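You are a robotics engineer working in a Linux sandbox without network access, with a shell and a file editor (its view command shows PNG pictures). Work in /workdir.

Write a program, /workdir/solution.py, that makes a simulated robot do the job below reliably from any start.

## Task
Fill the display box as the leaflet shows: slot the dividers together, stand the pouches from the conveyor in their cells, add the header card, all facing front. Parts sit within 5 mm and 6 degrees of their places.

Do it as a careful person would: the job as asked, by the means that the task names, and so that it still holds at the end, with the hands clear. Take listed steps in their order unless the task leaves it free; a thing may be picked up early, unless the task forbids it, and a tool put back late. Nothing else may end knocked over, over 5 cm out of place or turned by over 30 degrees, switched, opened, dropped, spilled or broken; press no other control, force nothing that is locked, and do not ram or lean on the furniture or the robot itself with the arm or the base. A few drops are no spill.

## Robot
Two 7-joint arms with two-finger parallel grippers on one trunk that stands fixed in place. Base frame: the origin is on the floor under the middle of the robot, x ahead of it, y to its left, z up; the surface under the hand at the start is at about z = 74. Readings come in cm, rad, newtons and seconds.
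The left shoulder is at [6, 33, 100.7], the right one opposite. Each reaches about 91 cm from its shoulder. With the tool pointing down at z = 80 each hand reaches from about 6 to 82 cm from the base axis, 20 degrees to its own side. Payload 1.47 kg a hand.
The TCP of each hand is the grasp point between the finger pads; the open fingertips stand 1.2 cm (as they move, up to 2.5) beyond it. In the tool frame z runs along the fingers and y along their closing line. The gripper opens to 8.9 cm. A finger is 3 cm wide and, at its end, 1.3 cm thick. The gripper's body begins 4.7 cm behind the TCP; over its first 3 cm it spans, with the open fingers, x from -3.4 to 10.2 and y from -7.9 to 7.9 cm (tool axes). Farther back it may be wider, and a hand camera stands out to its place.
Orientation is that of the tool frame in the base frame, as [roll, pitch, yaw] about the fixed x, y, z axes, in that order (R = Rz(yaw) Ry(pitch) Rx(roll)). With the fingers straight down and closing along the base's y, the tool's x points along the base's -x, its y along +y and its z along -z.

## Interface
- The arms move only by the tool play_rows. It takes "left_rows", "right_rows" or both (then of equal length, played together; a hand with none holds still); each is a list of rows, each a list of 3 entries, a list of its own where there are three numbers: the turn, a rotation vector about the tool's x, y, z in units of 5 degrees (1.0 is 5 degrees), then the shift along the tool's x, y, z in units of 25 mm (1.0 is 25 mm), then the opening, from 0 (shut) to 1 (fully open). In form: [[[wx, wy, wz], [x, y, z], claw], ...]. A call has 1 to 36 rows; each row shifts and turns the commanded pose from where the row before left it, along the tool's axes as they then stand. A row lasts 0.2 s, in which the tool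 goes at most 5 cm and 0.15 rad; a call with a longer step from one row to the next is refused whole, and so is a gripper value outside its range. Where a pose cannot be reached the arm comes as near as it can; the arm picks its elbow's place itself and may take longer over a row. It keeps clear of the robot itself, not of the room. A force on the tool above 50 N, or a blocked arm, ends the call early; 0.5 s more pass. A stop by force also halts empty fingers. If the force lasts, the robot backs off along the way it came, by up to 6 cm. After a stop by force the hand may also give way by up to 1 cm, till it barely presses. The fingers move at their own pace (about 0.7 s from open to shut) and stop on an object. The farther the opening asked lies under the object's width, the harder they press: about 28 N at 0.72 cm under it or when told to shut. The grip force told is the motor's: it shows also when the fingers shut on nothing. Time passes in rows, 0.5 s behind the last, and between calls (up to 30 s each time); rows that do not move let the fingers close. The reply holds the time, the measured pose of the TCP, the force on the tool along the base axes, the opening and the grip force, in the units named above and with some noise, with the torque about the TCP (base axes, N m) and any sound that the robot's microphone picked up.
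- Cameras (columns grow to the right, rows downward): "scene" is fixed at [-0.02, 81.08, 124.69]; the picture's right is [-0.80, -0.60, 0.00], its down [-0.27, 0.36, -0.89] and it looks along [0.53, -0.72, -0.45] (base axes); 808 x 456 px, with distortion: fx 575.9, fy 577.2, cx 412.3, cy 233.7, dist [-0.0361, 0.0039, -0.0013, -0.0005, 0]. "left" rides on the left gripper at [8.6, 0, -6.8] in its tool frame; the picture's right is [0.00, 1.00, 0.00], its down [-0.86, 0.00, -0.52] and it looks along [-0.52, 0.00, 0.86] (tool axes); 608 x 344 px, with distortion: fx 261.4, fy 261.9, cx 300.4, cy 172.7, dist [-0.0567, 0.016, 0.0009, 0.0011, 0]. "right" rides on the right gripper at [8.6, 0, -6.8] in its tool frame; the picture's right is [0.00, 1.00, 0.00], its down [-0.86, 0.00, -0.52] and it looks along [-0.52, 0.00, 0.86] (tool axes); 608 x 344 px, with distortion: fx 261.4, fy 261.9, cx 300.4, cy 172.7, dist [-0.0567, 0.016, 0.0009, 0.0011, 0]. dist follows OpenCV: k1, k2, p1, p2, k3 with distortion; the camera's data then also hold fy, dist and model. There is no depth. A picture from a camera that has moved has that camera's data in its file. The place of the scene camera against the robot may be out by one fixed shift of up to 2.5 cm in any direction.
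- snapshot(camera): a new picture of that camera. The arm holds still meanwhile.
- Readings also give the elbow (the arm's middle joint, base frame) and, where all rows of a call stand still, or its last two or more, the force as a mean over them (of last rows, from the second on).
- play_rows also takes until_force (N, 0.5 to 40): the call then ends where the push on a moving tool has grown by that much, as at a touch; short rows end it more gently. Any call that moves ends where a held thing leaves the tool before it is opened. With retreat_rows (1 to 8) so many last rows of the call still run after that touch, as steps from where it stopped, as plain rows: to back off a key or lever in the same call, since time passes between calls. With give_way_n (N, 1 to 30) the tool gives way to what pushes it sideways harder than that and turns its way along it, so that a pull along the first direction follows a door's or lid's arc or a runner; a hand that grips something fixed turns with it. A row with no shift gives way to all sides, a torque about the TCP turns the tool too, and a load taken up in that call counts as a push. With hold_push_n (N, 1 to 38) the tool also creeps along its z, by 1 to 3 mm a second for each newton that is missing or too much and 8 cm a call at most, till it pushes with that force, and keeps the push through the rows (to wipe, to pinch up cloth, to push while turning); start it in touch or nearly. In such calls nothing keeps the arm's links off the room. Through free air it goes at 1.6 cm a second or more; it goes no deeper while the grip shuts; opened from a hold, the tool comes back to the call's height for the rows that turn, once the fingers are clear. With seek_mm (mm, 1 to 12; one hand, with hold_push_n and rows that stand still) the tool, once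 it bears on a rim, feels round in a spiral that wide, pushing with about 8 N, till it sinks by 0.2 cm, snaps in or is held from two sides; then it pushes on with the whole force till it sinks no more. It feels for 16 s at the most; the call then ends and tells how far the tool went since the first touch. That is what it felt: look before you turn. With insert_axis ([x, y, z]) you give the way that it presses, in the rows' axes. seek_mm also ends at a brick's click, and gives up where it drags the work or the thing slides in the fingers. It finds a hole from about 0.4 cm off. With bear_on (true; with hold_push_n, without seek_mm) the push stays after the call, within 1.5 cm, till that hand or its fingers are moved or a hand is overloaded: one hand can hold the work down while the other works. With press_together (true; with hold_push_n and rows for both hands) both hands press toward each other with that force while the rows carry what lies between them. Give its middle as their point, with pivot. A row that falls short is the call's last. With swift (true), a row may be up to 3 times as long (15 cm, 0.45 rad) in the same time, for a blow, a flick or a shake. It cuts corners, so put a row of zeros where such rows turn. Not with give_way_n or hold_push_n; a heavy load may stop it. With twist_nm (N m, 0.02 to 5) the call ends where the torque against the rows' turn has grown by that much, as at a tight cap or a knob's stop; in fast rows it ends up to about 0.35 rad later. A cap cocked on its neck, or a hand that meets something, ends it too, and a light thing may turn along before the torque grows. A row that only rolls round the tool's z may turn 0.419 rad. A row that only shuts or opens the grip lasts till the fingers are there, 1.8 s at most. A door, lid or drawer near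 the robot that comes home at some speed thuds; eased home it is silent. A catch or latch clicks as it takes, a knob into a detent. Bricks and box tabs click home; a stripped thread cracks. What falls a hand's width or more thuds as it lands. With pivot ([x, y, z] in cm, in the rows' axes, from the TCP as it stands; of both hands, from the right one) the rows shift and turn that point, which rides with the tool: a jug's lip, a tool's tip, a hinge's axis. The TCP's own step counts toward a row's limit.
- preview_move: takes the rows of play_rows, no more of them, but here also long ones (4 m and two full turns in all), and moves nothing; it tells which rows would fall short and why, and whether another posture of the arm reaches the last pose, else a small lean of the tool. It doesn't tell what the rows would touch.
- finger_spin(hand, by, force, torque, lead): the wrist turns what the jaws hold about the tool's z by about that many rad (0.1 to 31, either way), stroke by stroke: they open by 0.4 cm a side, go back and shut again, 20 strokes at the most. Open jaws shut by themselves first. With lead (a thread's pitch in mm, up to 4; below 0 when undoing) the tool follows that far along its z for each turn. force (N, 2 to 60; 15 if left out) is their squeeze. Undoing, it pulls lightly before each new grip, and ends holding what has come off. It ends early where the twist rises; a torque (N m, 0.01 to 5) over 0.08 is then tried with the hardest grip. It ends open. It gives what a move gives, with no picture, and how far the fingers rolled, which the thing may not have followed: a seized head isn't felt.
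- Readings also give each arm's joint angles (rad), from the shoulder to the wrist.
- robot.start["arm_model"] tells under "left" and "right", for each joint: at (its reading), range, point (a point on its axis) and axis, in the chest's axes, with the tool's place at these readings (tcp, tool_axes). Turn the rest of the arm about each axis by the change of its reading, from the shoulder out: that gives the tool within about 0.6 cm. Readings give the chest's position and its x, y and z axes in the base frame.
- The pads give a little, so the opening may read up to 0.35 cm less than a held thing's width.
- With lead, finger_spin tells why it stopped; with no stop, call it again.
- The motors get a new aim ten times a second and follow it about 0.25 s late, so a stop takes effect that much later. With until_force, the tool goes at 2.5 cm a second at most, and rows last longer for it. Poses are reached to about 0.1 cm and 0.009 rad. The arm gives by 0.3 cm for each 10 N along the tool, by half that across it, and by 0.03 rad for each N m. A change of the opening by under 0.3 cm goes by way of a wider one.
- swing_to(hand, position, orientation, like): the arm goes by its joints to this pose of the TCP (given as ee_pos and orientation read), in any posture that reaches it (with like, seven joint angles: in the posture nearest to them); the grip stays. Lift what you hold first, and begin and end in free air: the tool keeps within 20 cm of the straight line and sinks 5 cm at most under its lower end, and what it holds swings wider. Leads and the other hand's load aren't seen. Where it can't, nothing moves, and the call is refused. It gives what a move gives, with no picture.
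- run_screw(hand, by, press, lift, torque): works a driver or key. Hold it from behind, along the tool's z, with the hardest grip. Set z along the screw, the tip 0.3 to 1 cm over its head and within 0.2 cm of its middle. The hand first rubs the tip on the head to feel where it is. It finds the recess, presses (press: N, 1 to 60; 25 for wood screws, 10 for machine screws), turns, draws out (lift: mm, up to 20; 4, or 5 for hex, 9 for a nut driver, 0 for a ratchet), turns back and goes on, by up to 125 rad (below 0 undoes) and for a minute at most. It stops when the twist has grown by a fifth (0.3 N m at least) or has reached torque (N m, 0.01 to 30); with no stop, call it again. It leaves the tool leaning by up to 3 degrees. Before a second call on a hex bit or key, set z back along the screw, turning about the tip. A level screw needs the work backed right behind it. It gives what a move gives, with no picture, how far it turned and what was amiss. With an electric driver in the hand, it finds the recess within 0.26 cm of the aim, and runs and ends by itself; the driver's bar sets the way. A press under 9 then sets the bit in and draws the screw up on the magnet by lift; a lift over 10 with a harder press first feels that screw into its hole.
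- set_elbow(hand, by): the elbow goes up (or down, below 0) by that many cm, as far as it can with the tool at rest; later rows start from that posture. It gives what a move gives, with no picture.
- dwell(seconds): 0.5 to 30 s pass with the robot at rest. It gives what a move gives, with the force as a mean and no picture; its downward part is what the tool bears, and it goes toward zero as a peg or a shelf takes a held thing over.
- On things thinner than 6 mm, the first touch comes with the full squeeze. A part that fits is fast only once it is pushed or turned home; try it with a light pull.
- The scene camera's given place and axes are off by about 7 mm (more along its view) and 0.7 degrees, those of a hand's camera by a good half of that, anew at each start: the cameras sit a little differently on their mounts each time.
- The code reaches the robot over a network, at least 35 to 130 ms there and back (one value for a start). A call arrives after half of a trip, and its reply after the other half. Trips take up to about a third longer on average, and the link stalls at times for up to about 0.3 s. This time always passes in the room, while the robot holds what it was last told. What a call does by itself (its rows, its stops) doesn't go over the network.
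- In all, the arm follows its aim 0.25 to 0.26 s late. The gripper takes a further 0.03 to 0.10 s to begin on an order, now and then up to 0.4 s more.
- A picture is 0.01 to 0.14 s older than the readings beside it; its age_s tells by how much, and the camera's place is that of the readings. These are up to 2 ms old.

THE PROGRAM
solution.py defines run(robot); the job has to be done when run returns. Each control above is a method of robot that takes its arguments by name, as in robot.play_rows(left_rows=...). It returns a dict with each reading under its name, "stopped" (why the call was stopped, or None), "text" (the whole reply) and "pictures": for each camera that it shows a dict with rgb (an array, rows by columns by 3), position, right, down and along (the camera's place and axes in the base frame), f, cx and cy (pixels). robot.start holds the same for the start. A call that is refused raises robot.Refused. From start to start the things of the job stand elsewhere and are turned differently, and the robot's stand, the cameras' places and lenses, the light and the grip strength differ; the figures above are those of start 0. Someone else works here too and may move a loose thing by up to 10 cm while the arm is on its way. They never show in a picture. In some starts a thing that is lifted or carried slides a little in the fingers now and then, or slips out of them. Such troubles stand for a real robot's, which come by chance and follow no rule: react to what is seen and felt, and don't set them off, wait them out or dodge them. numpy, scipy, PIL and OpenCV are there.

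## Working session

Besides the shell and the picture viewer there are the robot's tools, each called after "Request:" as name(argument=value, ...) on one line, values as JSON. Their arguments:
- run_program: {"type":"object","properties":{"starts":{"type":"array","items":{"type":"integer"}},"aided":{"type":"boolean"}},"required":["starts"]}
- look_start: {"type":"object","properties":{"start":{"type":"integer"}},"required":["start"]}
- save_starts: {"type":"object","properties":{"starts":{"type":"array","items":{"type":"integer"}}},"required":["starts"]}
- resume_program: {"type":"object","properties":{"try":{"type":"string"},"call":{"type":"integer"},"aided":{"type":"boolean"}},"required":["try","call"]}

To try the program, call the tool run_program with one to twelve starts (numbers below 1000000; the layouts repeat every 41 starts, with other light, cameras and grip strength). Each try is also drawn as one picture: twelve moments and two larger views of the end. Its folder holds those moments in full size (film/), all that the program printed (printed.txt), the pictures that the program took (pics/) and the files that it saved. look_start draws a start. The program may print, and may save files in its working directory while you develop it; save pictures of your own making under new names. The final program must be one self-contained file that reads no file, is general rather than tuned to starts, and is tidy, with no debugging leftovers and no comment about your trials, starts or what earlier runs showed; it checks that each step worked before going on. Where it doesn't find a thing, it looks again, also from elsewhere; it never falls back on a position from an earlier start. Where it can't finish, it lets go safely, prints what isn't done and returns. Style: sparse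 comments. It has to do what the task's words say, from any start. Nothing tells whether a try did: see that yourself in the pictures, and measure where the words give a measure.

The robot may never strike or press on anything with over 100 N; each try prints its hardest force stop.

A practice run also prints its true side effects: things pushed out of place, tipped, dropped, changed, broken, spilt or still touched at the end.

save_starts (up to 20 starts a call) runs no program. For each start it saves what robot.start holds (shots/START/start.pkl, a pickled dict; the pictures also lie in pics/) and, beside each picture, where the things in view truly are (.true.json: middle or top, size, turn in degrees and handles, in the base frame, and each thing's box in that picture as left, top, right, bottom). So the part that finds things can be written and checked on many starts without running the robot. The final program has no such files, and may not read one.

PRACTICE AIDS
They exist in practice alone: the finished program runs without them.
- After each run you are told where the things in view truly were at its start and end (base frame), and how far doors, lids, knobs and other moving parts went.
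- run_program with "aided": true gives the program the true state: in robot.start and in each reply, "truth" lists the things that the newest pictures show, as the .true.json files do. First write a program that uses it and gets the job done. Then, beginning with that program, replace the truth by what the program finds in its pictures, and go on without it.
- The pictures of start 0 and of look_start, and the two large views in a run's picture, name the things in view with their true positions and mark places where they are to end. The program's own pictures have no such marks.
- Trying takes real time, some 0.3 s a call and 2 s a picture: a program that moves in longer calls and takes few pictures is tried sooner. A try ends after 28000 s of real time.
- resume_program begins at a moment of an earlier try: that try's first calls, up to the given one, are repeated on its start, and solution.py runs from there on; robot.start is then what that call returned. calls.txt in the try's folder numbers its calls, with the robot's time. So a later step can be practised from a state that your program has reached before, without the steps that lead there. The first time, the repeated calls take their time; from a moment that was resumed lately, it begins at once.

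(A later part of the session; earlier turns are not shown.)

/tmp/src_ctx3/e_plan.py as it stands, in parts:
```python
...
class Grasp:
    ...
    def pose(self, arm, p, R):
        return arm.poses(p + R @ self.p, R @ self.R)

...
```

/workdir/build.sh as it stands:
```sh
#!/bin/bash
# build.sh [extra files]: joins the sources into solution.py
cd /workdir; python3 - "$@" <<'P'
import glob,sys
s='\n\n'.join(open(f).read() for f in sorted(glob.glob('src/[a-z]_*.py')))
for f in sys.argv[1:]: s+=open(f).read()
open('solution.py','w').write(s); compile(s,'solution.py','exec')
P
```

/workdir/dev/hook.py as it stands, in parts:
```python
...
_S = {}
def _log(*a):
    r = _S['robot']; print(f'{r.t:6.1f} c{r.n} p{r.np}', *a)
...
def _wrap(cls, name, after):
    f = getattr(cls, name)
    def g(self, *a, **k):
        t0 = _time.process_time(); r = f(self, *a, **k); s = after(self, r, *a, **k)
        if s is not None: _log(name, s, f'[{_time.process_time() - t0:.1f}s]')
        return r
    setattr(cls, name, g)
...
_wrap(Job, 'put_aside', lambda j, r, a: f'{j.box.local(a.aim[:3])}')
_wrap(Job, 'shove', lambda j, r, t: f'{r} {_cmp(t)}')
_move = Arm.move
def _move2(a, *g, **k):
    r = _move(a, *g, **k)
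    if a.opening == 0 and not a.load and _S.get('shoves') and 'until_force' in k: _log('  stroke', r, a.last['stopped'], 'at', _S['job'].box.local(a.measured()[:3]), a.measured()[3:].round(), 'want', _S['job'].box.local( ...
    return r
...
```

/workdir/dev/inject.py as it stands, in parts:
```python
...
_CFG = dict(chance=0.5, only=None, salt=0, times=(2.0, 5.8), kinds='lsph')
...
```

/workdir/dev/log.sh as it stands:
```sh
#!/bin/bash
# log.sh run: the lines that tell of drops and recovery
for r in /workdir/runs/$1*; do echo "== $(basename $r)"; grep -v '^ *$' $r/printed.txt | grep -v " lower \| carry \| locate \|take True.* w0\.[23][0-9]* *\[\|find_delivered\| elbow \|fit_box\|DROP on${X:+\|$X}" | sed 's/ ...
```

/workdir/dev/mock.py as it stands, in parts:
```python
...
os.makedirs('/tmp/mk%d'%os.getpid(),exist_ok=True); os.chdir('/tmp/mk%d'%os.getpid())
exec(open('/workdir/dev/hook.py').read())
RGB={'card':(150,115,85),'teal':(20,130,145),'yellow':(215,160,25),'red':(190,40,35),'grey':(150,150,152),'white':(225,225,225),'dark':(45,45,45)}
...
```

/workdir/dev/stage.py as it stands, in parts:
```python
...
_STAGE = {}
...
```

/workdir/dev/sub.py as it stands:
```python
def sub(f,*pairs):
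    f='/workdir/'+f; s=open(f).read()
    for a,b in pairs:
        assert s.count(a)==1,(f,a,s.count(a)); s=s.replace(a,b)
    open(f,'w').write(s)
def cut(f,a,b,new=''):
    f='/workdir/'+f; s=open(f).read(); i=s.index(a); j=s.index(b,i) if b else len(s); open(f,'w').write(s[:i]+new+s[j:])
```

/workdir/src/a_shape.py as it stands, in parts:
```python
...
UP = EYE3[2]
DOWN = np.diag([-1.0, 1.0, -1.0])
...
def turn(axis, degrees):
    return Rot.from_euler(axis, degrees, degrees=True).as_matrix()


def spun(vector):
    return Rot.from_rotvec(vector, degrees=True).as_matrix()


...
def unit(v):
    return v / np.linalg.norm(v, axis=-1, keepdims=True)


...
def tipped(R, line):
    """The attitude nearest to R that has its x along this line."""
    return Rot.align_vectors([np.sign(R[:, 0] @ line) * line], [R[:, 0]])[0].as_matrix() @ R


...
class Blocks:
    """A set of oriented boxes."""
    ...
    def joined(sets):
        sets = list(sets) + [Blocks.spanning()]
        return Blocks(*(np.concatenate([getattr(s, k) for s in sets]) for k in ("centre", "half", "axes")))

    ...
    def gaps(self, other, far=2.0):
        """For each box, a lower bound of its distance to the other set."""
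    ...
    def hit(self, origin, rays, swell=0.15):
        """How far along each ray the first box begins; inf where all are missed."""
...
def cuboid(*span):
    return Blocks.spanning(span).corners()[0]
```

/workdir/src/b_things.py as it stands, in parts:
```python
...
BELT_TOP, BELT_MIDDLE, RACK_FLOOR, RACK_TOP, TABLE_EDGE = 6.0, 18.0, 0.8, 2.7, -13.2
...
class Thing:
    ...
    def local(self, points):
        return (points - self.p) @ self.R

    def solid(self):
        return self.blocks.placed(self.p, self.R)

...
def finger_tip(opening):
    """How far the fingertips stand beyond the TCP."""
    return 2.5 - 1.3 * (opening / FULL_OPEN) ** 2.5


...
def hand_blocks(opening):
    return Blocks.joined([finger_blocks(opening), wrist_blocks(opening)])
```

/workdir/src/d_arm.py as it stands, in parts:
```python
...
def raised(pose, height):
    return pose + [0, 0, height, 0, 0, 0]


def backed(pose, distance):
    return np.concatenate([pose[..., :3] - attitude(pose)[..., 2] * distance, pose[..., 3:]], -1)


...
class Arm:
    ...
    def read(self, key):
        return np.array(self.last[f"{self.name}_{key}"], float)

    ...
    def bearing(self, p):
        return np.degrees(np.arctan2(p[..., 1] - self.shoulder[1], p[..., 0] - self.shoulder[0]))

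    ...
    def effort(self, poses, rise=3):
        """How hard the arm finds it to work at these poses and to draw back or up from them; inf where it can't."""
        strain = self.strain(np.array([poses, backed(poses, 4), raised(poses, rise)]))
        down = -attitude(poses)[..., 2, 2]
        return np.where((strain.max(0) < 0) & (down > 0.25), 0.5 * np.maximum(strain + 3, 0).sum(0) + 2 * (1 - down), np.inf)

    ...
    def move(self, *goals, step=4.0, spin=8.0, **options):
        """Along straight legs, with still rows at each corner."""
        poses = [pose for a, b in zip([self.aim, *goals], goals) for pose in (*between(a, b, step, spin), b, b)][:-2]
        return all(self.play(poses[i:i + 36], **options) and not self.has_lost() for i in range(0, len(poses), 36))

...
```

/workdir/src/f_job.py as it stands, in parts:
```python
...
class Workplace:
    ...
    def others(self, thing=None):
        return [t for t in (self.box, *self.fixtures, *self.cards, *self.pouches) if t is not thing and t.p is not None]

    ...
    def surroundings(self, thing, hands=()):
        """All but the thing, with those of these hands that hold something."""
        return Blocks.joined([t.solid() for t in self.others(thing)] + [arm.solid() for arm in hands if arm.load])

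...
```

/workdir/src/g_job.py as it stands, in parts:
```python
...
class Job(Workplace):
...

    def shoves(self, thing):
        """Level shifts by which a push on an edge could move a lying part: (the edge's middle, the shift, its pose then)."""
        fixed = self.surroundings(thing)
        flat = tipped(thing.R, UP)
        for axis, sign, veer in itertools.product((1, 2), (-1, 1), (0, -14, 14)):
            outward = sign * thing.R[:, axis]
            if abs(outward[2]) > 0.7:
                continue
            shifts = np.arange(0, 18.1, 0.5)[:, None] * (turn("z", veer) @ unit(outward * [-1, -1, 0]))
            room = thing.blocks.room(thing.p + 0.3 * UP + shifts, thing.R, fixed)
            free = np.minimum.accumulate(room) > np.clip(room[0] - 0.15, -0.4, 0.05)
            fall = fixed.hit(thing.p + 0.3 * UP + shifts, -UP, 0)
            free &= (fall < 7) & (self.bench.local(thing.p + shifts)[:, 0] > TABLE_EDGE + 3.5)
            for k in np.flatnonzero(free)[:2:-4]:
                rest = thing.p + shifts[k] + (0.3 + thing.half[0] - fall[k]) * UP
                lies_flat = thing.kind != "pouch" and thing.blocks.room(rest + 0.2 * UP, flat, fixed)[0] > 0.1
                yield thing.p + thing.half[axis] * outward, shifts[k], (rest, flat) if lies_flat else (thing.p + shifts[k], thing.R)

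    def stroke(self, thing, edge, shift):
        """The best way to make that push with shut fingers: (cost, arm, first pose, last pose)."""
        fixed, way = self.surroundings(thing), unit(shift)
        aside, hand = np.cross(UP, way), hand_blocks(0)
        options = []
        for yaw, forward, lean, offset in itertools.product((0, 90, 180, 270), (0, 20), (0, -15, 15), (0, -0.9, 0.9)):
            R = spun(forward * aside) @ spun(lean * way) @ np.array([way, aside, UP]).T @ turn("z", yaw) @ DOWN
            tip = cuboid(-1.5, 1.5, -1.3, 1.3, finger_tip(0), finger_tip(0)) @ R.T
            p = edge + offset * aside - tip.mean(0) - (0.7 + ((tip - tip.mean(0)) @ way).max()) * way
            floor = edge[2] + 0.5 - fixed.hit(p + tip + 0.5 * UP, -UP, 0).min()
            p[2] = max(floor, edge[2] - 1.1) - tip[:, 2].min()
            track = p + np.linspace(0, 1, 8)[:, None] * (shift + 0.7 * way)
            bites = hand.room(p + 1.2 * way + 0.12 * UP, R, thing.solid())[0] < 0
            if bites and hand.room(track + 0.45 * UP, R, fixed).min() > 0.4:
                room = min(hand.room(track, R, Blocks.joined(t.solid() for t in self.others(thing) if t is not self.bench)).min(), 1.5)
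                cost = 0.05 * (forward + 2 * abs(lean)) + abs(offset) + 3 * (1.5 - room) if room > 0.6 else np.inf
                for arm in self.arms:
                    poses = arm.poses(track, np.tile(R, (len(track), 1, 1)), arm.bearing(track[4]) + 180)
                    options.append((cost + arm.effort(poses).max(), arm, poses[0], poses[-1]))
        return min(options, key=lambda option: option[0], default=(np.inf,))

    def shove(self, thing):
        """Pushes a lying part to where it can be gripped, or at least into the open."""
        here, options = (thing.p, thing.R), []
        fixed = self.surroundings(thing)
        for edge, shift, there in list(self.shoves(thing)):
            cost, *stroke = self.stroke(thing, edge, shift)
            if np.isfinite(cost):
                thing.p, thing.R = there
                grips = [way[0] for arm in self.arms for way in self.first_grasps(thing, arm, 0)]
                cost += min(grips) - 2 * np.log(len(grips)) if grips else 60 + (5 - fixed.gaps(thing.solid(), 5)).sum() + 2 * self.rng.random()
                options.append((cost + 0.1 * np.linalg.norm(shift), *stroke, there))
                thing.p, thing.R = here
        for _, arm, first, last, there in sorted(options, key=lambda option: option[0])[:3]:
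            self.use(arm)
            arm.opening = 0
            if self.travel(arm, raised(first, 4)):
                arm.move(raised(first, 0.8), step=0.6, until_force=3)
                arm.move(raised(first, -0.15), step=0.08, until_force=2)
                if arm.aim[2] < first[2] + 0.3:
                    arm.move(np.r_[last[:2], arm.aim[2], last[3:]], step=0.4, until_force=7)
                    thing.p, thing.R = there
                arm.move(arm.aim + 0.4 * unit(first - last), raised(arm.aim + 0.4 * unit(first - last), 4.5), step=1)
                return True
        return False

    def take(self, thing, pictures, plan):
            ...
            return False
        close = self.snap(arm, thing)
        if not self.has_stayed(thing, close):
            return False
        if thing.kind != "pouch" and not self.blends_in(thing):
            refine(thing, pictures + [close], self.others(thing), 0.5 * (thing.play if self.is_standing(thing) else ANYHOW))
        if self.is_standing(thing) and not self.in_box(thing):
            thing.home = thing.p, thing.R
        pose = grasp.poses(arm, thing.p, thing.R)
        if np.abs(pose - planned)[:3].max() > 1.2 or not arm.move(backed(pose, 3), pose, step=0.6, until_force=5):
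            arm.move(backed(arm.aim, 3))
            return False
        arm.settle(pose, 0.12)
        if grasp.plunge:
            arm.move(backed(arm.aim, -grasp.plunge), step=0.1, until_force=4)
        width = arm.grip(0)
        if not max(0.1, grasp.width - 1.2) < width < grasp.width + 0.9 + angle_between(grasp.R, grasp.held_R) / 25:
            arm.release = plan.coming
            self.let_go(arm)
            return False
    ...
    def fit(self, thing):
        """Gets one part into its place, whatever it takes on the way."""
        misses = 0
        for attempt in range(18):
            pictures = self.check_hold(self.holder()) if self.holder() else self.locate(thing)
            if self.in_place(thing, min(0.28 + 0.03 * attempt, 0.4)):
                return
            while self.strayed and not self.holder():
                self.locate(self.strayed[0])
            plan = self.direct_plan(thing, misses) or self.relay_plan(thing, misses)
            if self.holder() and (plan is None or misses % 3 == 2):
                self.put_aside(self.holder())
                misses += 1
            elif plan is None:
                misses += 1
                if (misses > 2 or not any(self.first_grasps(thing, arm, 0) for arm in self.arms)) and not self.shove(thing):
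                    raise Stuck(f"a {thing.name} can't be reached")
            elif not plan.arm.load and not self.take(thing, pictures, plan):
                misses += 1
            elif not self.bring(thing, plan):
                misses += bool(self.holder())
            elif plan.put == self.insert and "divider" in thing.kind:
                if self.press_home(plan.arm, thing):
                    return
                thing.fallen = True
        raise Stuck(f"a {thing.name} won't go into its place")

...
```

```bash
cd /workdir && N=45 W=200 X="File \|^ *[~^]\+$" dev/log.sh 024
```

```text
== 024_start27
p43 pin_down True short [3.9 -42.7 0.2] y85 t93 ERR [-0.06 -0.08 0.15] dy-180 T90
p43 relay_plan ((8.3), 'right', (5.5), 0, ([2., -35., 13.]))
p44 take False right [85. 1. 2.] short [3.9 -42.6 0.2] y85 t92 ERR [-2.78 0.08 0.11] dy177 T90 w6.79 
p46 pin_down True short [6.6 -42.7 0.1] y-92 t90 ERR [-0.06 -0.01 0.05] dy-0 T90
p46 relay_plan None
p46 stroke True None at [6.83 -51.67 3.29] [102. 0. -0.] want [6.75 -51.62 3.3 ] F [0.2 0.3 0.1]
p46 stroke False stopped in row 12 (right hand): the force on the tool changed by as much as was asked; the commanded pose now lies on the row's line, as far along as the tool got at [6.73 -51.71 2.44
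p46 stroke True None at [6.19 -48.52 2.47] [102. 0. -0.] want [6.1 -48.49 2.44] F [-0.4 -0.8 0.5]
p46 shove True short [6.1 -40.3 0.1] y-92 t90 ERR [-0.47 -0.26 0.05] dy-1 T90
p48 pin_down True short [6.5 -40. 0.2] y-91 t91 ERR [-0.03 -0.03 0.06] dy-0 T90
p48 relay_plan None
p48 stroke True None at [8.04 -31.47 3.28] [255. 0. -0.] want [8.12 -31.4 3.3 ] F [-0.7 0.6 0.8]
p48 stroke False stopped in row 12 (right hand): the force on the tool changed by as much as was asked; the commanded pose now lies on the row's line, as far along as the tool got at [8.09 -31.45 2.44
p48 stroke True None at [7.36 -34.01 2.45] [255. 0. -0.] want [7.41 -34.01 2.44] F [-0.5 1. 3.2]
p48 shove True short [6. -42. 0.1] y-91 t90 ERR [-0.16 0.34 0.05] dy3 T90
p50 pin_down True short [6.1 -42.3 0.3] y-94 t92 ERR [-0.07 -0.03 0.15] dy0 T90
p50 relay_plan ((8.3), 'right', (5.5), 0, ([9., -29., 14.]))
p51 take False right [86. 1. 2.] short [6.1 -42.3 0.2] y-94 t92 ERR [-1.96 0.08 0.13] dy0 T90 w6.8 
p53 pin_down True short [8. -42.4 0.2] y-94 t90 ERR [-0.01 -0.02 0.07] dy0 T90
p53 relay_plan None
p53 stroke True None at [8.34 -33.36 3.26] [252. 0. 0.] want [8.27 -33.32 3.3 ] F [0.6 0.4 0.8]
p53 stroke False stopped in row 12 (right hand): the force on the tool changed by as much as was asked; the commanded pose now lies on the row's line, as far along as the tool got at [8.36 -33.28 2.43
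p53 stroke False stopped in row 15 (right hand): the force on the tool changed by as much as was asked; the commanded pose now lies on the row's line, as far along as the tool got at [6.73 -38.07 2.52
p53 shove True short [5.6 -50.1 0.1] y-94 t90 ERR [-2.01 -3.45 0.05] dy-2 T90
p55 pin_down True short [7.6 -46.6 0.2] y89 t91 ERR [-0.07 -0.01 0.09] dy-179 T90
p55 relay_plan None
p55 stroke True None at [7.95 -55.46 3.29] [103. 0. 0.] want [7.87 -55.52 3.3 ] F [-0.4 -0.1 -0.5]
p55 stroke False stopped in row 12 (right hand): the force on the tool changed by as much as was asked; the commanded pose now lies on the row's line, as far along as the tool got at [7.89 -55.52 2.43
p55 stroke False stopped in row 16 (right hand): the force on the tool changed by as much as was asked; the commanded pose now lies on the row's line, as far along as the tool got at [6.72 -50.3 2.52]
p55 shove True short [6.2 -40.3 0.1] y89 t90 ERR [-1.18 1.43 0.05] dy-178 T90
p57 pin_down True short [7.3 -41.8 0.1] y87 t90 ERR [-0.07 -0.09 0.03] dy-180 T90
p57 relay_plan None
p57 stroke True None at [8.34 -32.99 3.32] [253. 0. 0.] want [8.28 -32.96 3.3 ] F [-0.2 -0.8 0.5]
p57 stroke False stopped in row 13 (right hand): the force on the tool changed by as much as was asked; the commanded pose now lies on the row's line, as far along as the tool got at [8.41 -32.99 2.44
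p57 stroke True None at [6.19 -39.25 2.51] [253. 0. 0.] want [6.32 -39.36 2.44] F [0.6 -0.6 0.2]
p57 shove True short [5.5 -47.5 0.1] y87 t90 ERR [-0.92 0.27 0.05] dy-180 T90
p59 pin_down True short [6.4 -47.8 0.3] y-93 t88 ERR [-0.01 0.01 0.19] dy0 T90
p59 relay_plan None
p59 stroke True None at [6.52 -56.57 3.31] [101. -0. 0.] want [6.52 -56.7 3.3 ] F [0. 0.8 0.1]
p59 stroke False stopped in row 12 (right hand): the force on the tool changed by as much as was asked; the commanded pose now lies on the row's line, as far along as the tool got at [6.63 -56.68 2.44
p59 stroke False stopped in row 10 (right hand): the force on the tool changed by as much as was asked; the commanded pose now lies on the row's line, as far along as the tool got at [5.89 -53.33 2.44
p59 shove True short [5.8 -44.9 0.1] y-93 t90 ERR [-0.5 -0.24 0.05] dy-1 T90
p59 STUCK a short divider won't go into its place short [5.8 -44.9 0.1] y-93 t90 ERR [-0.5 -0.24 0.05] dy-1 T90
Not in place: long divider, long divider, short divider, header card, teal pouch, teal pouch, teal pouch, yellow pouch, yellow pouch, yellow pouch, red pouch, red pouch, red pouch
p59 END cpu 397
== 024_start29
p16 START 29
p19 STAGED True (11.7, -27, 0.4, 0, -30)
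p19 has_lost SLIP short divider after 0.0 s, moved [-0.03 -0.01 -0.03]
p21 search 368 [8.3 -27.1 -0.1] t91 | 367 [8.3 -27.1 -0.1] t91 TRUE ['[8.5 -27.1 0.1] y-89 T90']
p23 pin_down True short [8.5 -27. 0.1] y-90 t88 ERR [-0.08 0.06 -0.01] dy-1 T90
p23 relay_plan None
p23 stroke True None at [8.41 -18.03 3.27] [90. 0. -0.] want [8.39 -18.05 3.3 ] F [0.9 -0.6 -0.5]
p23 stroke False stopped in row 12 (right hand): the force on the tool changed by as much as was asked; the commanded pose now lies on the row's line, as far along as the tool got at [8.41 -18.02 2.44
p23 stroke True None at [8.56 -36.82 2.46] [91. 0. 0.] want [8.54 -36.75 2.44] F [-0.5 -0.1 -1.6]
p23 shove True short [8.6 -45. 0.1] y-90 t90 ERR [-0.13 0.06 0.05] dy-1 T90
p25 pin_down True short [8.7 -45.1 0.1] y91 t90 ERR [-0.07 -0.03 -0. ] dy180 T90
p25 relay_plan None
p25 stroke True None at [8.21 -36.05 3.27] [257. -0. 0.] want [8.21 -35.99 3.3 ] F [0.5 0.3 0.5]
p25 stroke False stopped in row 12 (right hand): the force on the tool changed by as much as was asked; the commanded pose now lies on the row's line, as far along as the tool got at [8.23 -36.08 2.43
p25 stroke False stopped in row 26 (right hand): the force on the tool changed by as much as was asked; the commanded pose now lies on the row's line, as far along as the tool got at [6. -45.31 2.43] 
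p25 shove True short [5.9 -56.8 0.1] y91 t90 ERR [-3.53 -3.1 0.05] dy170 T90
p27 pin_down True short [9.3 -53.6 0.1] y-79 t90 ERR [-0.13 0.04 -0.02] dy0 T90
p27 relay_plan None
p27 shove False short [9.3 -53.6 0.1] y-79 t90 ERR [-0.13 0.04 -0.02] dy0 T90
p27 STUCK a short divider can't be reached short [9.3 -53.6 0.1] y-79 t90 ERR [-0.13 0.04 -0.02] dy0 T90
Not in place: long divider, long divider, short divider, header card, teal pouch, teal pouch, teal pouch, yellow pouch, yellow pouch, yellow pouch, red pouch, red pouch, red pouch
p27 END cpu 143
== 024_start3
p16 START 3
p20 stroke True None at [2.36 -0.03 9.94] [270. 0. -0.] want [2.35 0. 9.95] F [0.2 -0.9 -0.5]
p20 stroke True None at [2.37 0.03 8.99] [270. -0. 0.] want [2.35 0. 8.95] F [0. 0.6 0.3]
p20 stroke False stopped in row 9 (left hand): the force on the tool changed by as much as was asked; the commanded pose now lies on the row's line, as far along as the tool got at [2.38 0.02 8.33] [2
p20 FITTED long [2.3 0. 3.1] y-90 t0 ERR [-0.09 0.09 -0. ] dy0 T0
p23 has_lost SLIP long divider after 1.6 s, moved [-0.04 -0. 3.99]
p27 stroke True None at [-2.38 -0.08 9.84] [270. 0. -0.] want [-2.35 0. 9.95] F [-0.4 0.4 -0.4]
p27 stroke True None at [-2.37 0.02 8.9 ] [270. 0. 0.] want [-2.35 0. 8.95] F [-0.2 -0.3 0.4]
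p27 stroke False stopped in row 9 (left hand): the force on the tool changed by as much as was asked; the commanded pose now lies on the row's line, as far along as the tool got at [-2.32 -0.01 8.31] 
p27 FITTED long [-2.4 -0. 3.1] y-90 t0 ERR [-0.13 0.07 -0. ] dy0 T0
p30 BOX MOVED [0.1 -0.3 0.9 0. 1. ]
p30 play left FAIL None want [51.15 1.84 80.29 180.13 0. -2. ] off [-0.08 -0.57 1.76 -0.32 0.29 -0.1 ] spare 17.6 roll 46/33 bend 46/44
p30 STAGED False (-1, -13.4, 1.5, 90, 2)
p30 BOX MOVED [0. 0.5 -0.9 0. -1. ]
p30 play left FAIL None want [51.1 1.48 86.8 179.82 0.29 -2.1 ] off [0.11 0.61 -2.12 0. 0. 0. ] spare 17.6 roll 44/32 bend 48/47
p30 has_lost SLIP short divider after 0.0 s, moved [0. -0.01 0. ]
p32 search 55 [-1.1 -13.8 4. ] t8 | 53 [-1.2 -14. 4. ] t178 TRUE ['[-1. -14. 4.] y180 T0']
p34 pin_down True short [-1. -14. 4.] y-0 t0 ERR [-0.03 -0.01 -0.03] dy180 T0
p34 relay_plan ((11.8), 'left', 0.3, 0, ([-1., -29., 8.]))
p35 BOX MOVED [0. -0.6 1.1 0. 1.2]
p35 BOX MOVED [0. 0.3 -1.1 0. -1.2]
p37 check_hold short [-1.4 -28.6 7.7] y96 t15 ERR [-0.14 0.04 0.01] dy180 T15
p39 stroke True None at [-0.06 4.01 9.89] [360. 0. 0.] want [0. 3.95 9.95] F [-0.4 0.2 -0.6]
p39 stroke True None at [-0.02 3.88 8.89] [360. -0. 0.] want [0. 3.95 8.95] F [-0.6 -0.1 0.3]
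p39 stroke False stopped in row 10 (right hand): the force on the tool changed by as much as was asked; the commanded pose now lies on the row's line, as far along as the tool got at [0.04 3.97 8.31] 
p39 FITTED short [-0. 4. 3.1] y0 t0 ERR [0.04 -0.07 -0. ] dy-180 T0
p39 recheck_pouches 
Not in place: short divider, header card, teal pouch, teal pouch, teal pouch, yellow pouch, yellow pouch, yellow pouch, red pouch, red pouch, red pouch
p39 END cpu 119
```

```bash
cd /workdir && cat > /tmp/ed4.py <<'P'
exec(open('/workdir/dev/sub.py').read())
cut('src/g_job.py','    def shoves(self, thing):','    def shove(self, thing):','''    def shoves(self, thing):
        """Level pushes on an edge of a lying part: (the edge's middle, the shift, the fingers' veer, the part's pose then).

        Fingers that push with a veer turn the part into line with their face, like a trailer that is backed.
        """
        fixed, lengths = self.surroundings(thing), np.arange(0, 18.1, 0.5)
        for axis, sign, veer in itertools.product((1, 2), (-1, 1), (0, -12, 12, -25, 25)):
            outward = sign * thing.R[:, axis]
            if abs(outward[2]) > 0.7 or veer and (abs(thing.R[2, 0]) < 0.97 or thing.kind == "pouch"):
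                continue
            edge, shifts = thing.p + thing.half[axis] * outward, lengths[:, None] * unit(outward * [-1, -1, 0])
            turns = turn("z", np.clip(2.5 * lengths, 0, abs(veer)) * np.sign(veer))
            p, R = edge + shifts + turns @ (thing.p - edge), turns @ thing.R
            room, fall = thing.blocks.room(p + 0.3 * UP, R, fixed), fixed.hit(p + 0.3 * UP, -UP, 0)
            free = np.minimum.accumulate(room) > np.clip(room[0] - 0.15, -0.4, 0.05) - 0.02 * abs(veer)
            free &= (fall < 7) & (self.bench.local(p)[:, 0] > TABLE_EDGE + 3.5) & (np.abs(self.bench.local(p)[:, 1]) < 54)
            free &= (np.abs(2.5 * lengths - abs(veer) - 4) < 4) | (veer == 0)
            for k in np.flatnonzero(free)[::-4]:
                rest = p[k] + (0.3 + thing.half[0] - fall[k]) * UP, tipped(R[k], UP)
                lies_flat = thing.kind != "pouch" and thing.blocks.room(rest[0] + 0.2 * UP, rest[1], fixed)[0] > 0.1
                if lengths[k] > 1:
                    yield edge, shifts[k], veer, rest if lies_flat else (p[k], R[k])

    def stroke(self, thing, edge, shift, veer):
        """The best way to make that push with shut fingers: (cost, arm, first pose, last pose)."""
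        fixed, way = self.surroundings(thing), unit(shift)
        aside, hand = np.cross(UP, way), hand_blocks(0)
        options, asides = [], [(0, 0)] if veer else list(itertools.product((0, -15, 15), (0, -0.9, 0.9)))
        for yaw, forward, (lean, offset) in itertools.product((0, 90, 180, 270), (0, 20), asides):
            R = turn("z", veer) @ spun(forward * aside) @ spun(lean * way) @ np.array([way, aside, UP]).T @ turn("z", yaw) @ DOWN
            tip = cuboid(-1.5, 1.5, -1.3, 1.3, finger_tip(0), finger_tip(0)) @ R.T
            p = edge + offset * aside - tip.mean(0) - (0.7 + ((tip - tip.mean(0)) @ way).max()) * way
            floor = edge[2] + 0.5 - fixed.hit(p + tip + 0.5 * UP, -UP, 0).min()
            p[2] = max(floor, edge[2] - 1.1) - tip[:, 2].min()
            track = p + np.linspace(0, 1, 8)[:, None] * (shift + 0.7 * way)
            bites = hand.room(p + 1.2 * way + 0.12 * UP, R, thing.solid())[0] < 0
            if bites and hand.room(track + 0.45 * UP, R, fixed).min() > 0.3:
                room = min(hand.room(track, R, Blocks.joined(t.solid() for t in self.others(thing) if t is not self.bench)).min(), 1.5)
                cost = 0.05 * (forward + 2 * abs(lean)) + abs(offset) + 3 * (1.5 - room) if room > 0.6 else np.inf
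                for arm in self.arms:
                    poses = arm.poses(track, np.tile(R, (len(track), 1, 1)), arm.bearing(track[4]) + 180)
                    options.append((cost + arm.effort(poses).max(), arm, poses[0], poses[-1]))
        return min(options, key=lambda option: option[0], default=(np.inf,))

''')
sub('src/g_job.py',
 ('''        for edge, shift, there in list(self.shoves(thing)):
            cost, *stroke = self.stroke(thing, edge, shift)
''','''        for edge, shift, veer, there in list(self.shoves(thing)):
            cost, *stroke = self.stroke(thing, edge, shift, veer)
'''),
 ('''                arm.move(raised(first, -0.15), step=0.08, until_force=2)
                if arm.aim[2] < first[2] + 0.3:
                    arm.move(np.r_[last[:2], arm.aim[2], last[3:]], step=0.4, until_force=7)
''','''                touch = not arm.move(raised(first, -0.15), step=0.08, until_force=2)
                if arm.aim[2] < first[2] + 0.3:
                    arm.move(np.r_[last[:2], arm.aim[2], last[3:]], step=0.5, until_force=15 if touch else 7, **{"hold_push_n": 2} if touch else {})
'''),
 ('''        pose = grasp.poses(arm, thing.p, thing.R)
        if np.abs''','''        pose = grasp.poses(arm, thing.p, thing.R)
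        if grasp.plunge and abs(pose[5]) < 5:
            pose[5] = 0
        if np.abs'''))
sub('dev/hook.py',("_log('  stroke', r, a.last['stopped'], 'at'","_log('  stroke', r, str(a.last['stopped'])[:18], 'at'"),("and 'until_force' in k: _log('  stroke'","and k.get('step') == .5 and k.get('until_force') in (7, 15): _log('  stroke'"))
P
python3 /tmp/ed4.py && cat > dev/cfg.py <<'P'
_S['limit'] = 230; _S['shoves'] = 1
_STAGE.update({29: {2: (11.7, -27, 0.4, 0, -30)}, 27: {2: (8.6, -27, 0.4, 0, -25)}, 3: {2: (12.0, -25, 0.4, 0, -18)}})
P
./build.sh dev/hook.py dev/stage.py dev/cfg.py
```

```text
(no output)
```

Request:
run_program(starts=[29,27,3], aided=true)

```text
start 29: the program ran to its end; ended at 599 s after 197 calls; force stops 0; side effects: none; picture: runs/025_start29/film.png
truly, at the start (base frame, cm): long divider strip middle [41.5, 25.5, 77.5], turned -90.0 degrees; short divider strip middle [44.0, -32.0, 77.6], turned -90.0 degrees; long divider strip middle [47.0, 25.5, 77.5], turned -90.0 degrees; short divider strip middle [50.0, -32.0, 77.6], turned -90.0 degrees; header card middle [52.9, 25.5, 83.8], turned -90.0 degrees; mini pouch middle [65.4, 33.8, 85.5], turned -99.0 degrees; mini pouch middle [65.0, 23.5, 85.5], turned -91.0 degrees; mini pouch middle [64.3, 14.5, 85.5], turned -84.0 degrees; mini pouch middle [65.7, 3.0, 85.5], turned -91.0 degrees; mini pouch middle [65.9, -7.1, 85.5], turned 2.0 degrees; mini pouch middle [66.3, -14.6, 85.5], turned 105.0 degrees; mini pouch middle [64.7, -25.9, 85.5], turned -94.0 degrees; mini pouch middle [66.1, -38.4, 85.5], turned -62.0 degrees; mini pouch middle [65.8, -49.7, 85.5], turned -128.0 degrees; display box middle [47.4, -5.0, 77.7], turned -90.0 degrees
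truly, at the end (base frame, cm): long divider strip middle [41.5, 25.5, 77.5], turned -90.0 degrees; short divider strip middle [56.2, -49.8, 74.1], turned -89.0 degrees; long divider strip middle [47.0, 25.5, 77.5], turned -90.0 degrees; short divider strip middle [50.1, -32.0, 77.6], turned -90.0 degrees; header card middle [52.9, 25.5, 83.8], turned -90.0 degrees; mini pouch middle [65.4, 33.8, 85.5], turned -99.0 degrees; mini pouch middle [65.0, 23.5, 85.5], turned -91.0 degrees; mini pouch middle [64.3, 14.5, 85.5], turned -84.0 degrees; mini pouch middle [65.7, 3.0, 85.5], turned -91.0 degrees; mini pouch middle [65.9, -7.1, 85.5], turned 2.0 degrees; mini pouch middle [66.3, -14.6, 85.5], turned 105.0 degrees; mini pouch middle [64.7, -25.9, 85.5], turned -94.0 degrees; mini pouch middle [66.1, -38.4, 85.5], turned -62.0 degrees; mini pouch middle [65.8, -49.7, 85.5], turned -128.0 degrees

start 27: the program ran to its end; ended at 211 s after 80 calls; force stops 0; side effects: none; picture: runs/025_start27/film.png
truly, at the start (base frame, cm): long divider strip middle [36.5, 30.5, 77.5], turned -90.0 degrees; short divider strip middle [39.0, -27.0, 77.6], turned -90.0 degrees; long divider strip middle [42.0, 30.5, 77.5], turned -90.0 degrees; short divider strip middle [45.0, -27.0, 77.6], turned -90.0 degrees; header card middle [47.9, 30.5, 83.8], turned -90.0 degrees; mini pouch middle [60.1, 39.6, 85.5], turned -96.0 degrees; mini pouch middle [61.4, 30.1, 85.5], turned -11.0 degrees; mini pouch middle [61.3, 17.9, 85.5], turned 38.0 degrees; mini pouch middle [59.4, 7.9, 85.5], turned -92.0 degrees; mini pouch middle [59.1, -2.7, 85.5], turned -86.0 degrees; mini pouch middle [60.6, -11.7, 85.5], turned -98.0 degrees; mini pouch middle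 [60.0, -21.5, 85.5], turned -90.0 degrees; mini pouch middle [60.1, -33.5, 85.5], turned -84.0 degrees; mini pouch middle [61.5, -47.1, 85.5], turned -139.0 degrees; display box middle [42.4, 0.0, 77.7], turned -90.0 degrees; display leaflet middle [82.4, -5.0, 96.3], turned -90.0 degrees
truly, at the end (base frame, cm): long divider strip middle [36.5, 30.5, 77.5], turned -90.0 degrees; short divider strip middle [53.0, -32.0, 74.1], turned -86.0 degrees; long divider strip middle [42.0, 30.5, 77.5], turned -90.0 degrees; short divider strip middle [44.9, -27.0, 77.6], turned -90.0 degrees; header card middle [47.9, 30.5, 83.8], turned -90.0 degrees; mini pouch middle [60.1, 39.6, 85.5], turned -96.0 degrees; mini pouch middle [61.4, 30.1, 85.5], turned -11.0 degrees; mini pouch middle [61.3, 17.9, 85.5], turned 38.0 degrees; mini pouch middle [59.4, 7.9, 85.5], turned -92.0 degrees; mini pouch middle [59.1, -2.7, 85.5], turned -86.0 degrees; mini pouch middle [60.6, -11.7, 85.5], turned -98.0 degrees; mini pouch middle [60.0, -21.5, 85.5], turned -90.0 degrees; mini pouch middle [60.1, -33.5, 85.5], turned -84.0 degrees; mini pouch middle [61.5, -47.1, 85.5], turned -139.0 degrees

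start 3: the program ran to its end; ended at 163 s after 65 calls; force stops 0; side effects: none; picture: runs/025_start3/film.png
truly, at the start (base frame, cm): long divider strip middle [46.5, 45.5, 77.5], turned -90.0 degrees; short divider strip middle [49.0, -12.0, 77.6], turned -90.0 degrees; long divider strip middle [52.0, 45.5, 77.5], turned -90.0 degrees; short divider strip middle [55.0, -12.0, 77.6], turned -90.0 degrees; header card middle [57.9, 45.5, 83.8], turned -90.0 degrees; mini pouch middle [70.4, 53.5, 85.5], turned -102.0 degrees; mini pouch middle [69.9, 44.2, 85.5], turned -97.0 degrees; mini pouch middle [69.4, 34.8, 85.5], turned -81.0 degrees; mini pouch middle [69.9, 24.7, 85.5], turned -88.0 degrees; mini pouch middle [69.1, 14.3, 85.5], turned 108.0 degrees; mini pouch middle [68.6, 2.5, 85.5], turned -77.0 degrees; mini pouch middle [70.0, -6.5, 85.5], turned -90.0 degrees; mini pouch middle [69.7, -15.5, 85.5], turned -84.0 degrees; mini pouch middle [71.1, -33.0, 85.5], turned -81.0 degrees; display box middle [52.4, 15.0, 77.7], turned -90.0 degrees
truly, at the end (base frame, cm): long divider strip middle [46.5, 45.5, 77.5], turned -90.0 degrees; short divider strip middle [62.3, -9.7, 74.1], turned 88.0 degrees; long divider strip middle [52.0, 45.5, 77.5], turned -90.0 degrees; short divider strip middle [55.0, -12.0, 77.6], turned -90.0 degrees; header card middle [57.9, 45.5, 83.8], turned -90.0 degrees; mini pouch middle [70.4, 53.5, 85.5], turned -102.0 degrees; mini pouch middle [69.9, 44.2, 85.5], turned -97.0 degrees; mini pouch middle [69.4, 34.8, 85.5], turned -81.0 degrees; mini pouch middle [69.9, 24.7, 85.5], turned -88.0 degrees; mini pouch middle [69.1, 14.3, 85.5], turned 108.0 degrees; mini pouch middle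 [68.6, 2.5, 85.5], turned -77.0 degrees; mini pouch middle [70.0, -6.5, 85.5], turned -90.0 degrees; mini pouch middle [69.7, -15.5, 85.5], turned -84.0 degrees; mini pouch middle [71.1, -33.0, 85.5], turned -81.0 degrees; nut pouch middle [28.8, -87.5, 92.8], turned -87.0 degrees; nut pouch middle [10.8, -87.5, 92.8], turned -93.0 degrees
```

```bash
cd /workdir && N=30 W=170 X="File \|^ *[~^]\+$\|relay_plan None\|Not in place" dev/log.sh 025
```

```text
== 025_start27
p16 START 27
p19 STAGED True (8.6, -27, 0.4, 0, -25)
p19 has_lost SLIP short divider after 0.0 s, moved [-0.05 -0. -0.07]
p21 search 282 [6.2 -27. 1.2] t122 | 276 [6.1 -26.9 1.5] t59 TRUE ['[6.2 -26.9 1.5] y-90 T59']
p23 pin_down True short [6.2 -27. 1.5] y90 t58 ERR [-0.01 -0.08 -0.01] dy180 T59
p23 stroke True None at [7.12 -30.82 2.72] [90. -0. 0.] want [7.11 -30.74 2.79] F [0.9 -0.2 0.7]
p23 shove True short [6.2 -39. 1.5] y90 t58 ERR [-4.82 -6.98 1.39] dy176 T90
p25 pin_down False short [11.2 -35.4 0.6] y-87 t104 ERR [0.13 -3.35 0.51] dy-1 T90
p27 search 411 [10.9 -32.3 0.6] t101 | 410 [10.9 -32.3 0.5] t104 TRUE ['[11. -32. 0.1] y-86 T90']
p29 pin_down True short [11. -32. 0.2] y-86 t90 ERR [-0.01 0.02 0.11] dy0 T90
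p29 shove False short [11. -32. 0.2] y-86 t90 ERR [-0.01 0.02 0.11] dy0 T90
p29 STUCK a short divider can't be reached short [11. -32. 0.2] y-86 t90 ERR [-0.01 0.02 0.11] dy0 T90
p29 END cpu 124
== 025_start29
p29 pin_down True short [9.2 -44.9 0.3] y-89 t91 ERR [-0.12 -0.01 0.22] dy0 T90
p29 shove True short [9.2 -44.9 0.3] y-89 t91 ERR [-0.12 -0.01 0.22] dy0 T90
p31 pin_down True short [9.2 -44.9 0.1] y-89 t90 ERR [-0.09 -0.04 0.03] dy0 T90
p31 shove True short [9.2 -44.9 0.1] y-89 t90 ERR [-0.09 -0.04 0.03] dy0 T90
p33 pin_down True short [9.2 -44.9 0.1] y91 t90 ERR [-0.1 -0.07 0.04] dy-180 T90
p33 shove True short [9.2 -44.9 0.1] y91 t90 ERR [-0.1 -0.07 0.04] dy-180 T90
p35 pin_down True short [9.2 -44.8 0.1] y-89 t91 ERR [-0.15 0.03 0.03] dy-0 T90
p35 shove True short [9.2 -44.8 0.1] y-89 t91 ERR [-0.15 0.03 0.03] dy-0 T90
p37 pin_down True short [9.2 -44.8 0.1] y91 t90 ERR [-0.16 0.05 -0.04] dy-180 T90
p37 shove True short [9.2 -44.8 0.1] y91 t90 ERR [-0.16 0.05 -0.04] dy-180 T90
p39 pin_down True short [9.3 -44.9 0.2] y-89 t88 ERR [-0.04 -0.04 0.06] dy0 T90
p39 shove True short [9.3 -44.9 0.2] y-89 t88 ERR [-0.04 -0.04 0.06] dy0 T90
p41 pin_down True short [9.2 -44.8 0.2] y91 t91 ERR [-0.14 0.07 0.13] dy-180 T90
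p41 shove True short [9.2 -44.8 0.2] y91 t91 ERR [-0.14 0.07 0.13] dy-180 T90
p43 pin_down True short [9.2 -44.9 0.1] y-89 t90 ERR [-0.13 -0.03 0.03] dy0 T90
p43 shove True short [9.2 -44.9 0.1] y-89 t90 ERR [-0.13 -0.03 0.03] dy0 T90
p45 pin_down True short [9.2 -44.8 0.2] y-88 t90 ERR [-0.08 0.09 0.06] dy1 T90
p45 shove True short [9.2 -44.8 0.2] y-88 t90 ERR [-0.08 0.09 0.06] dy1 T90
p47 pin_down True short [9.2 -44.8 0.2] y-89 t90 ERR [-0.15 0.11 0.1 ] dy-0 T90
p47 shove True short [9.2 -44.8 0.2] y-89 t90 ERR [-0.15 0.11 0.1 ] dy-0 T90
p49 pin_down True short [9.2 -44.9 0.1] y91 t90 ERR [-0.12 0. -0.01] dy-180 T90
p49 shove True short [9.2 -44.9 0.1] y91 t90 ERR [-0.12 0. -0.01] dy-180 T90
p51 pin_down True short [9.2 -44.8 0.2] y91 t90 ERR [-0.11 0.06 0.07] dy180 T90
p51 shove True short [9.2 -44.8 0.2] y91 t90 ERR [-0.11 0.06 0.07] dy180 T90
p53 pin_down True short [9.2 -44.8 0.1] y91 t90 ERR [-0.14 0.02 0.04] dy-180 T90
p53 shove True short [9.2 -44.8 0.1] y91 t90 ERR [-0.14 0.02 0.04] dy-180 T90
p55 pin_down True short [9.2 -44.9 0.2] y91 t90 ERR [-0.08 -0.04 0.08] dy-180 T90
p55 shove True short [9.2 -44.9 0.2] y91 t90 ERR [-0.08 -0.04 0.08] dy-180 T90
p55 STUCK a short divider won't go into its place short [9.2 -44.9 0.2] y91 t90 ERR [-0.08 -0.04 0.08] dy-180 T90
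p55 END cpu 254
== 025_start3
p16 START 3
p19 play right FAIL None want [62.48 -9.69 79.04 90.14 10. 18. ] off [0.29 -0.05 1.92 -0.09 -0.2 0.63] spare 15.7 roll -112/-140 bend 32/35
p19 STAGED False (12.0, -25, 0.4, 0, -18)
p19 play right FAIL None want [61.24 -8.95 85. 90.12 9.93 18.38] off [-0.1 0.05 -1.67 -0.01 0.07 -0.45] spare 16.3 roll -114/-140 bend 35/38
p19 has_lost SLIP short divider after 0.0 s, moved [0. -0. -0.]
p21 search 320 [10. -24.9 0.4] t78 | 316 [10.1 -24.9 -0. ] t98 TRUE ['[10.3 -24.8 0.1] y88 T90']
p23 pin_down True short [10.3 -24.8 0.1] y89 t92 ERR [-0.01 0.04 -0.03] dy1 T90
p23 shove False short [10.3 -24.8 0.1] y89 t92 ERR [-0.01 0.04 -0.03] dy1 T90
p23 STUCK a short divider can't be reached short [10.3 -24.8 0.1] y89 t92 ERR [-0.01 0.04 -0.03] dy1 T90
p23 END cpu 89
```

```bash
cd /workdir && N=60 W=170 X="File \|^ *[~^]\+$\|relay_plan None\|Not in place" dev/log.sh 025_start29 | head -14; python3 -c "
import cv2,numpy as np
ims=[cv2.imread(f'runs/025_start{s}/p{k:03d}.png') for s,k in ((29,28),(29,29),(27,28),(27,29))]
cv2.imwrite('dev/v.png',np.vstack([np.hstack(ims[i:i+2]) for i in (0,2)]))"
```

```text
== 025_start29
p16 START 29
p19 STAGED True (11.7, -27, 0.4, 0, -30)
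p19 has_lost SLIP short divider after 0.0 s, moved [-0.02 0. -0.01]
p21 search 368 [8.6 -26.9 0.1] t99 | 368 [8.7 -27. 0.1] t80 TRUE ['[8.8 -27. 0.1] y-89 T90']
p23 pin_down True short [8.7 -26.9 0.1] y-89 t91 ERR [-0.1 0.02 -0.04] dy0 T90
p23 stroke False stopped in row 2 ( at [8.76 -35.95 2.52] [92. 0. 0.] want [8.91 -36.69 2.44] F [-1.4 1.3 0.6]
p23 shove True short [9.1 -44.9 0.1] y-89 t90 ERR [-0.23 -0.08 0.05] dy0 T90
p25 pin_down True short [9.2 -44.8 0.2] y92 t89 ERR [-0.08 0.08 0.07] dy-179 T90
p25 shove True short [9.2 -44.8 0.2] y92 t89 ERR [-0.08 0.08 0.07] dy-179 T90
p27 pin_down True short [9.2 -44.8 0.2] y91 t90 ERR [-0.11 0.04 0.1 ] dy-180 T90
p27 shove True short [9.2 -44.8 0.2] y91 t90 ERR [-0.11 0.04 0.1 ] dy-180 T90
p29 pin_down True short [9.2 -44.9 0.3] y-89 t91 ERR [-0.12 -0.01 0.22] dy0 T90
p29 shove True short [9.2 -44.9 0.3] y-89 t91 ERR [-0.12 -0.01 0.22] dy0 T90
```

View /workdir/dev/v.png

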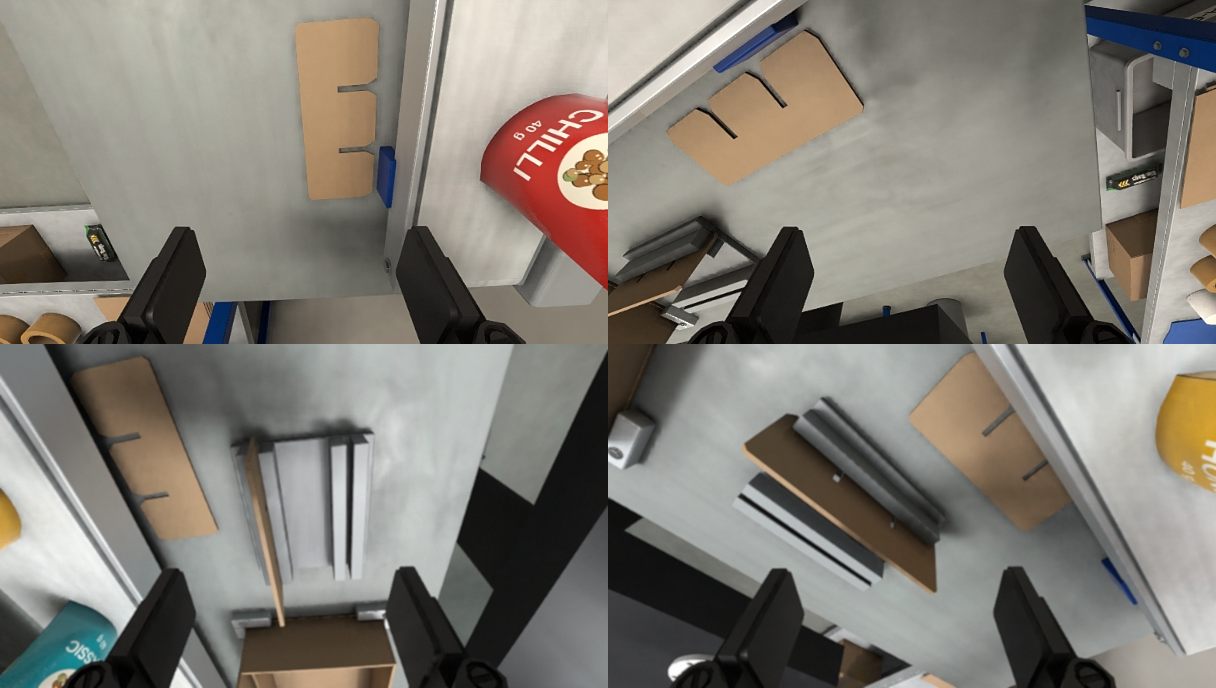

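```bash
cd /workdir && python3 - <<'P'
exec(open('/workdir/dev/sub.py').read())
sub('src/g_job.py',('''(5 - fixed.gaps(thing.solid(), 5)).sum() + 2 * self.rng.random()''','''(5 - fixed.gaps(thing.solid(), 5)).sum()'''),
('''cost + 0.1 * np.linalg.norm(shift), *stroke''','''cost + 0.1 * np.linalg.norm(shift) + whim * self.rng.random(), *stroke'''),
('def shove(self, thing):','def shove(self, thing, whim):'),('not self.shove(thing):','not self.shove(thing, misses):'))
sub('dev/hook.py',("_wrap(Job, 'shove', lambda j, r, t:","_wrap(Job, 'shove', lambda j, r, t, w:"))
P
cat > dev/cfg.py <<'P'
_CFG.update(chance=1, only=[0,1,2,3], salt=2, times=(1.8, 9.5), kinds='ls'); _S['limit'] = 520; _S['shoves'] = 1
P
./build.sh dev/hook.py dev/inject.py dev/cfg.py
```

```text
(no output)
```

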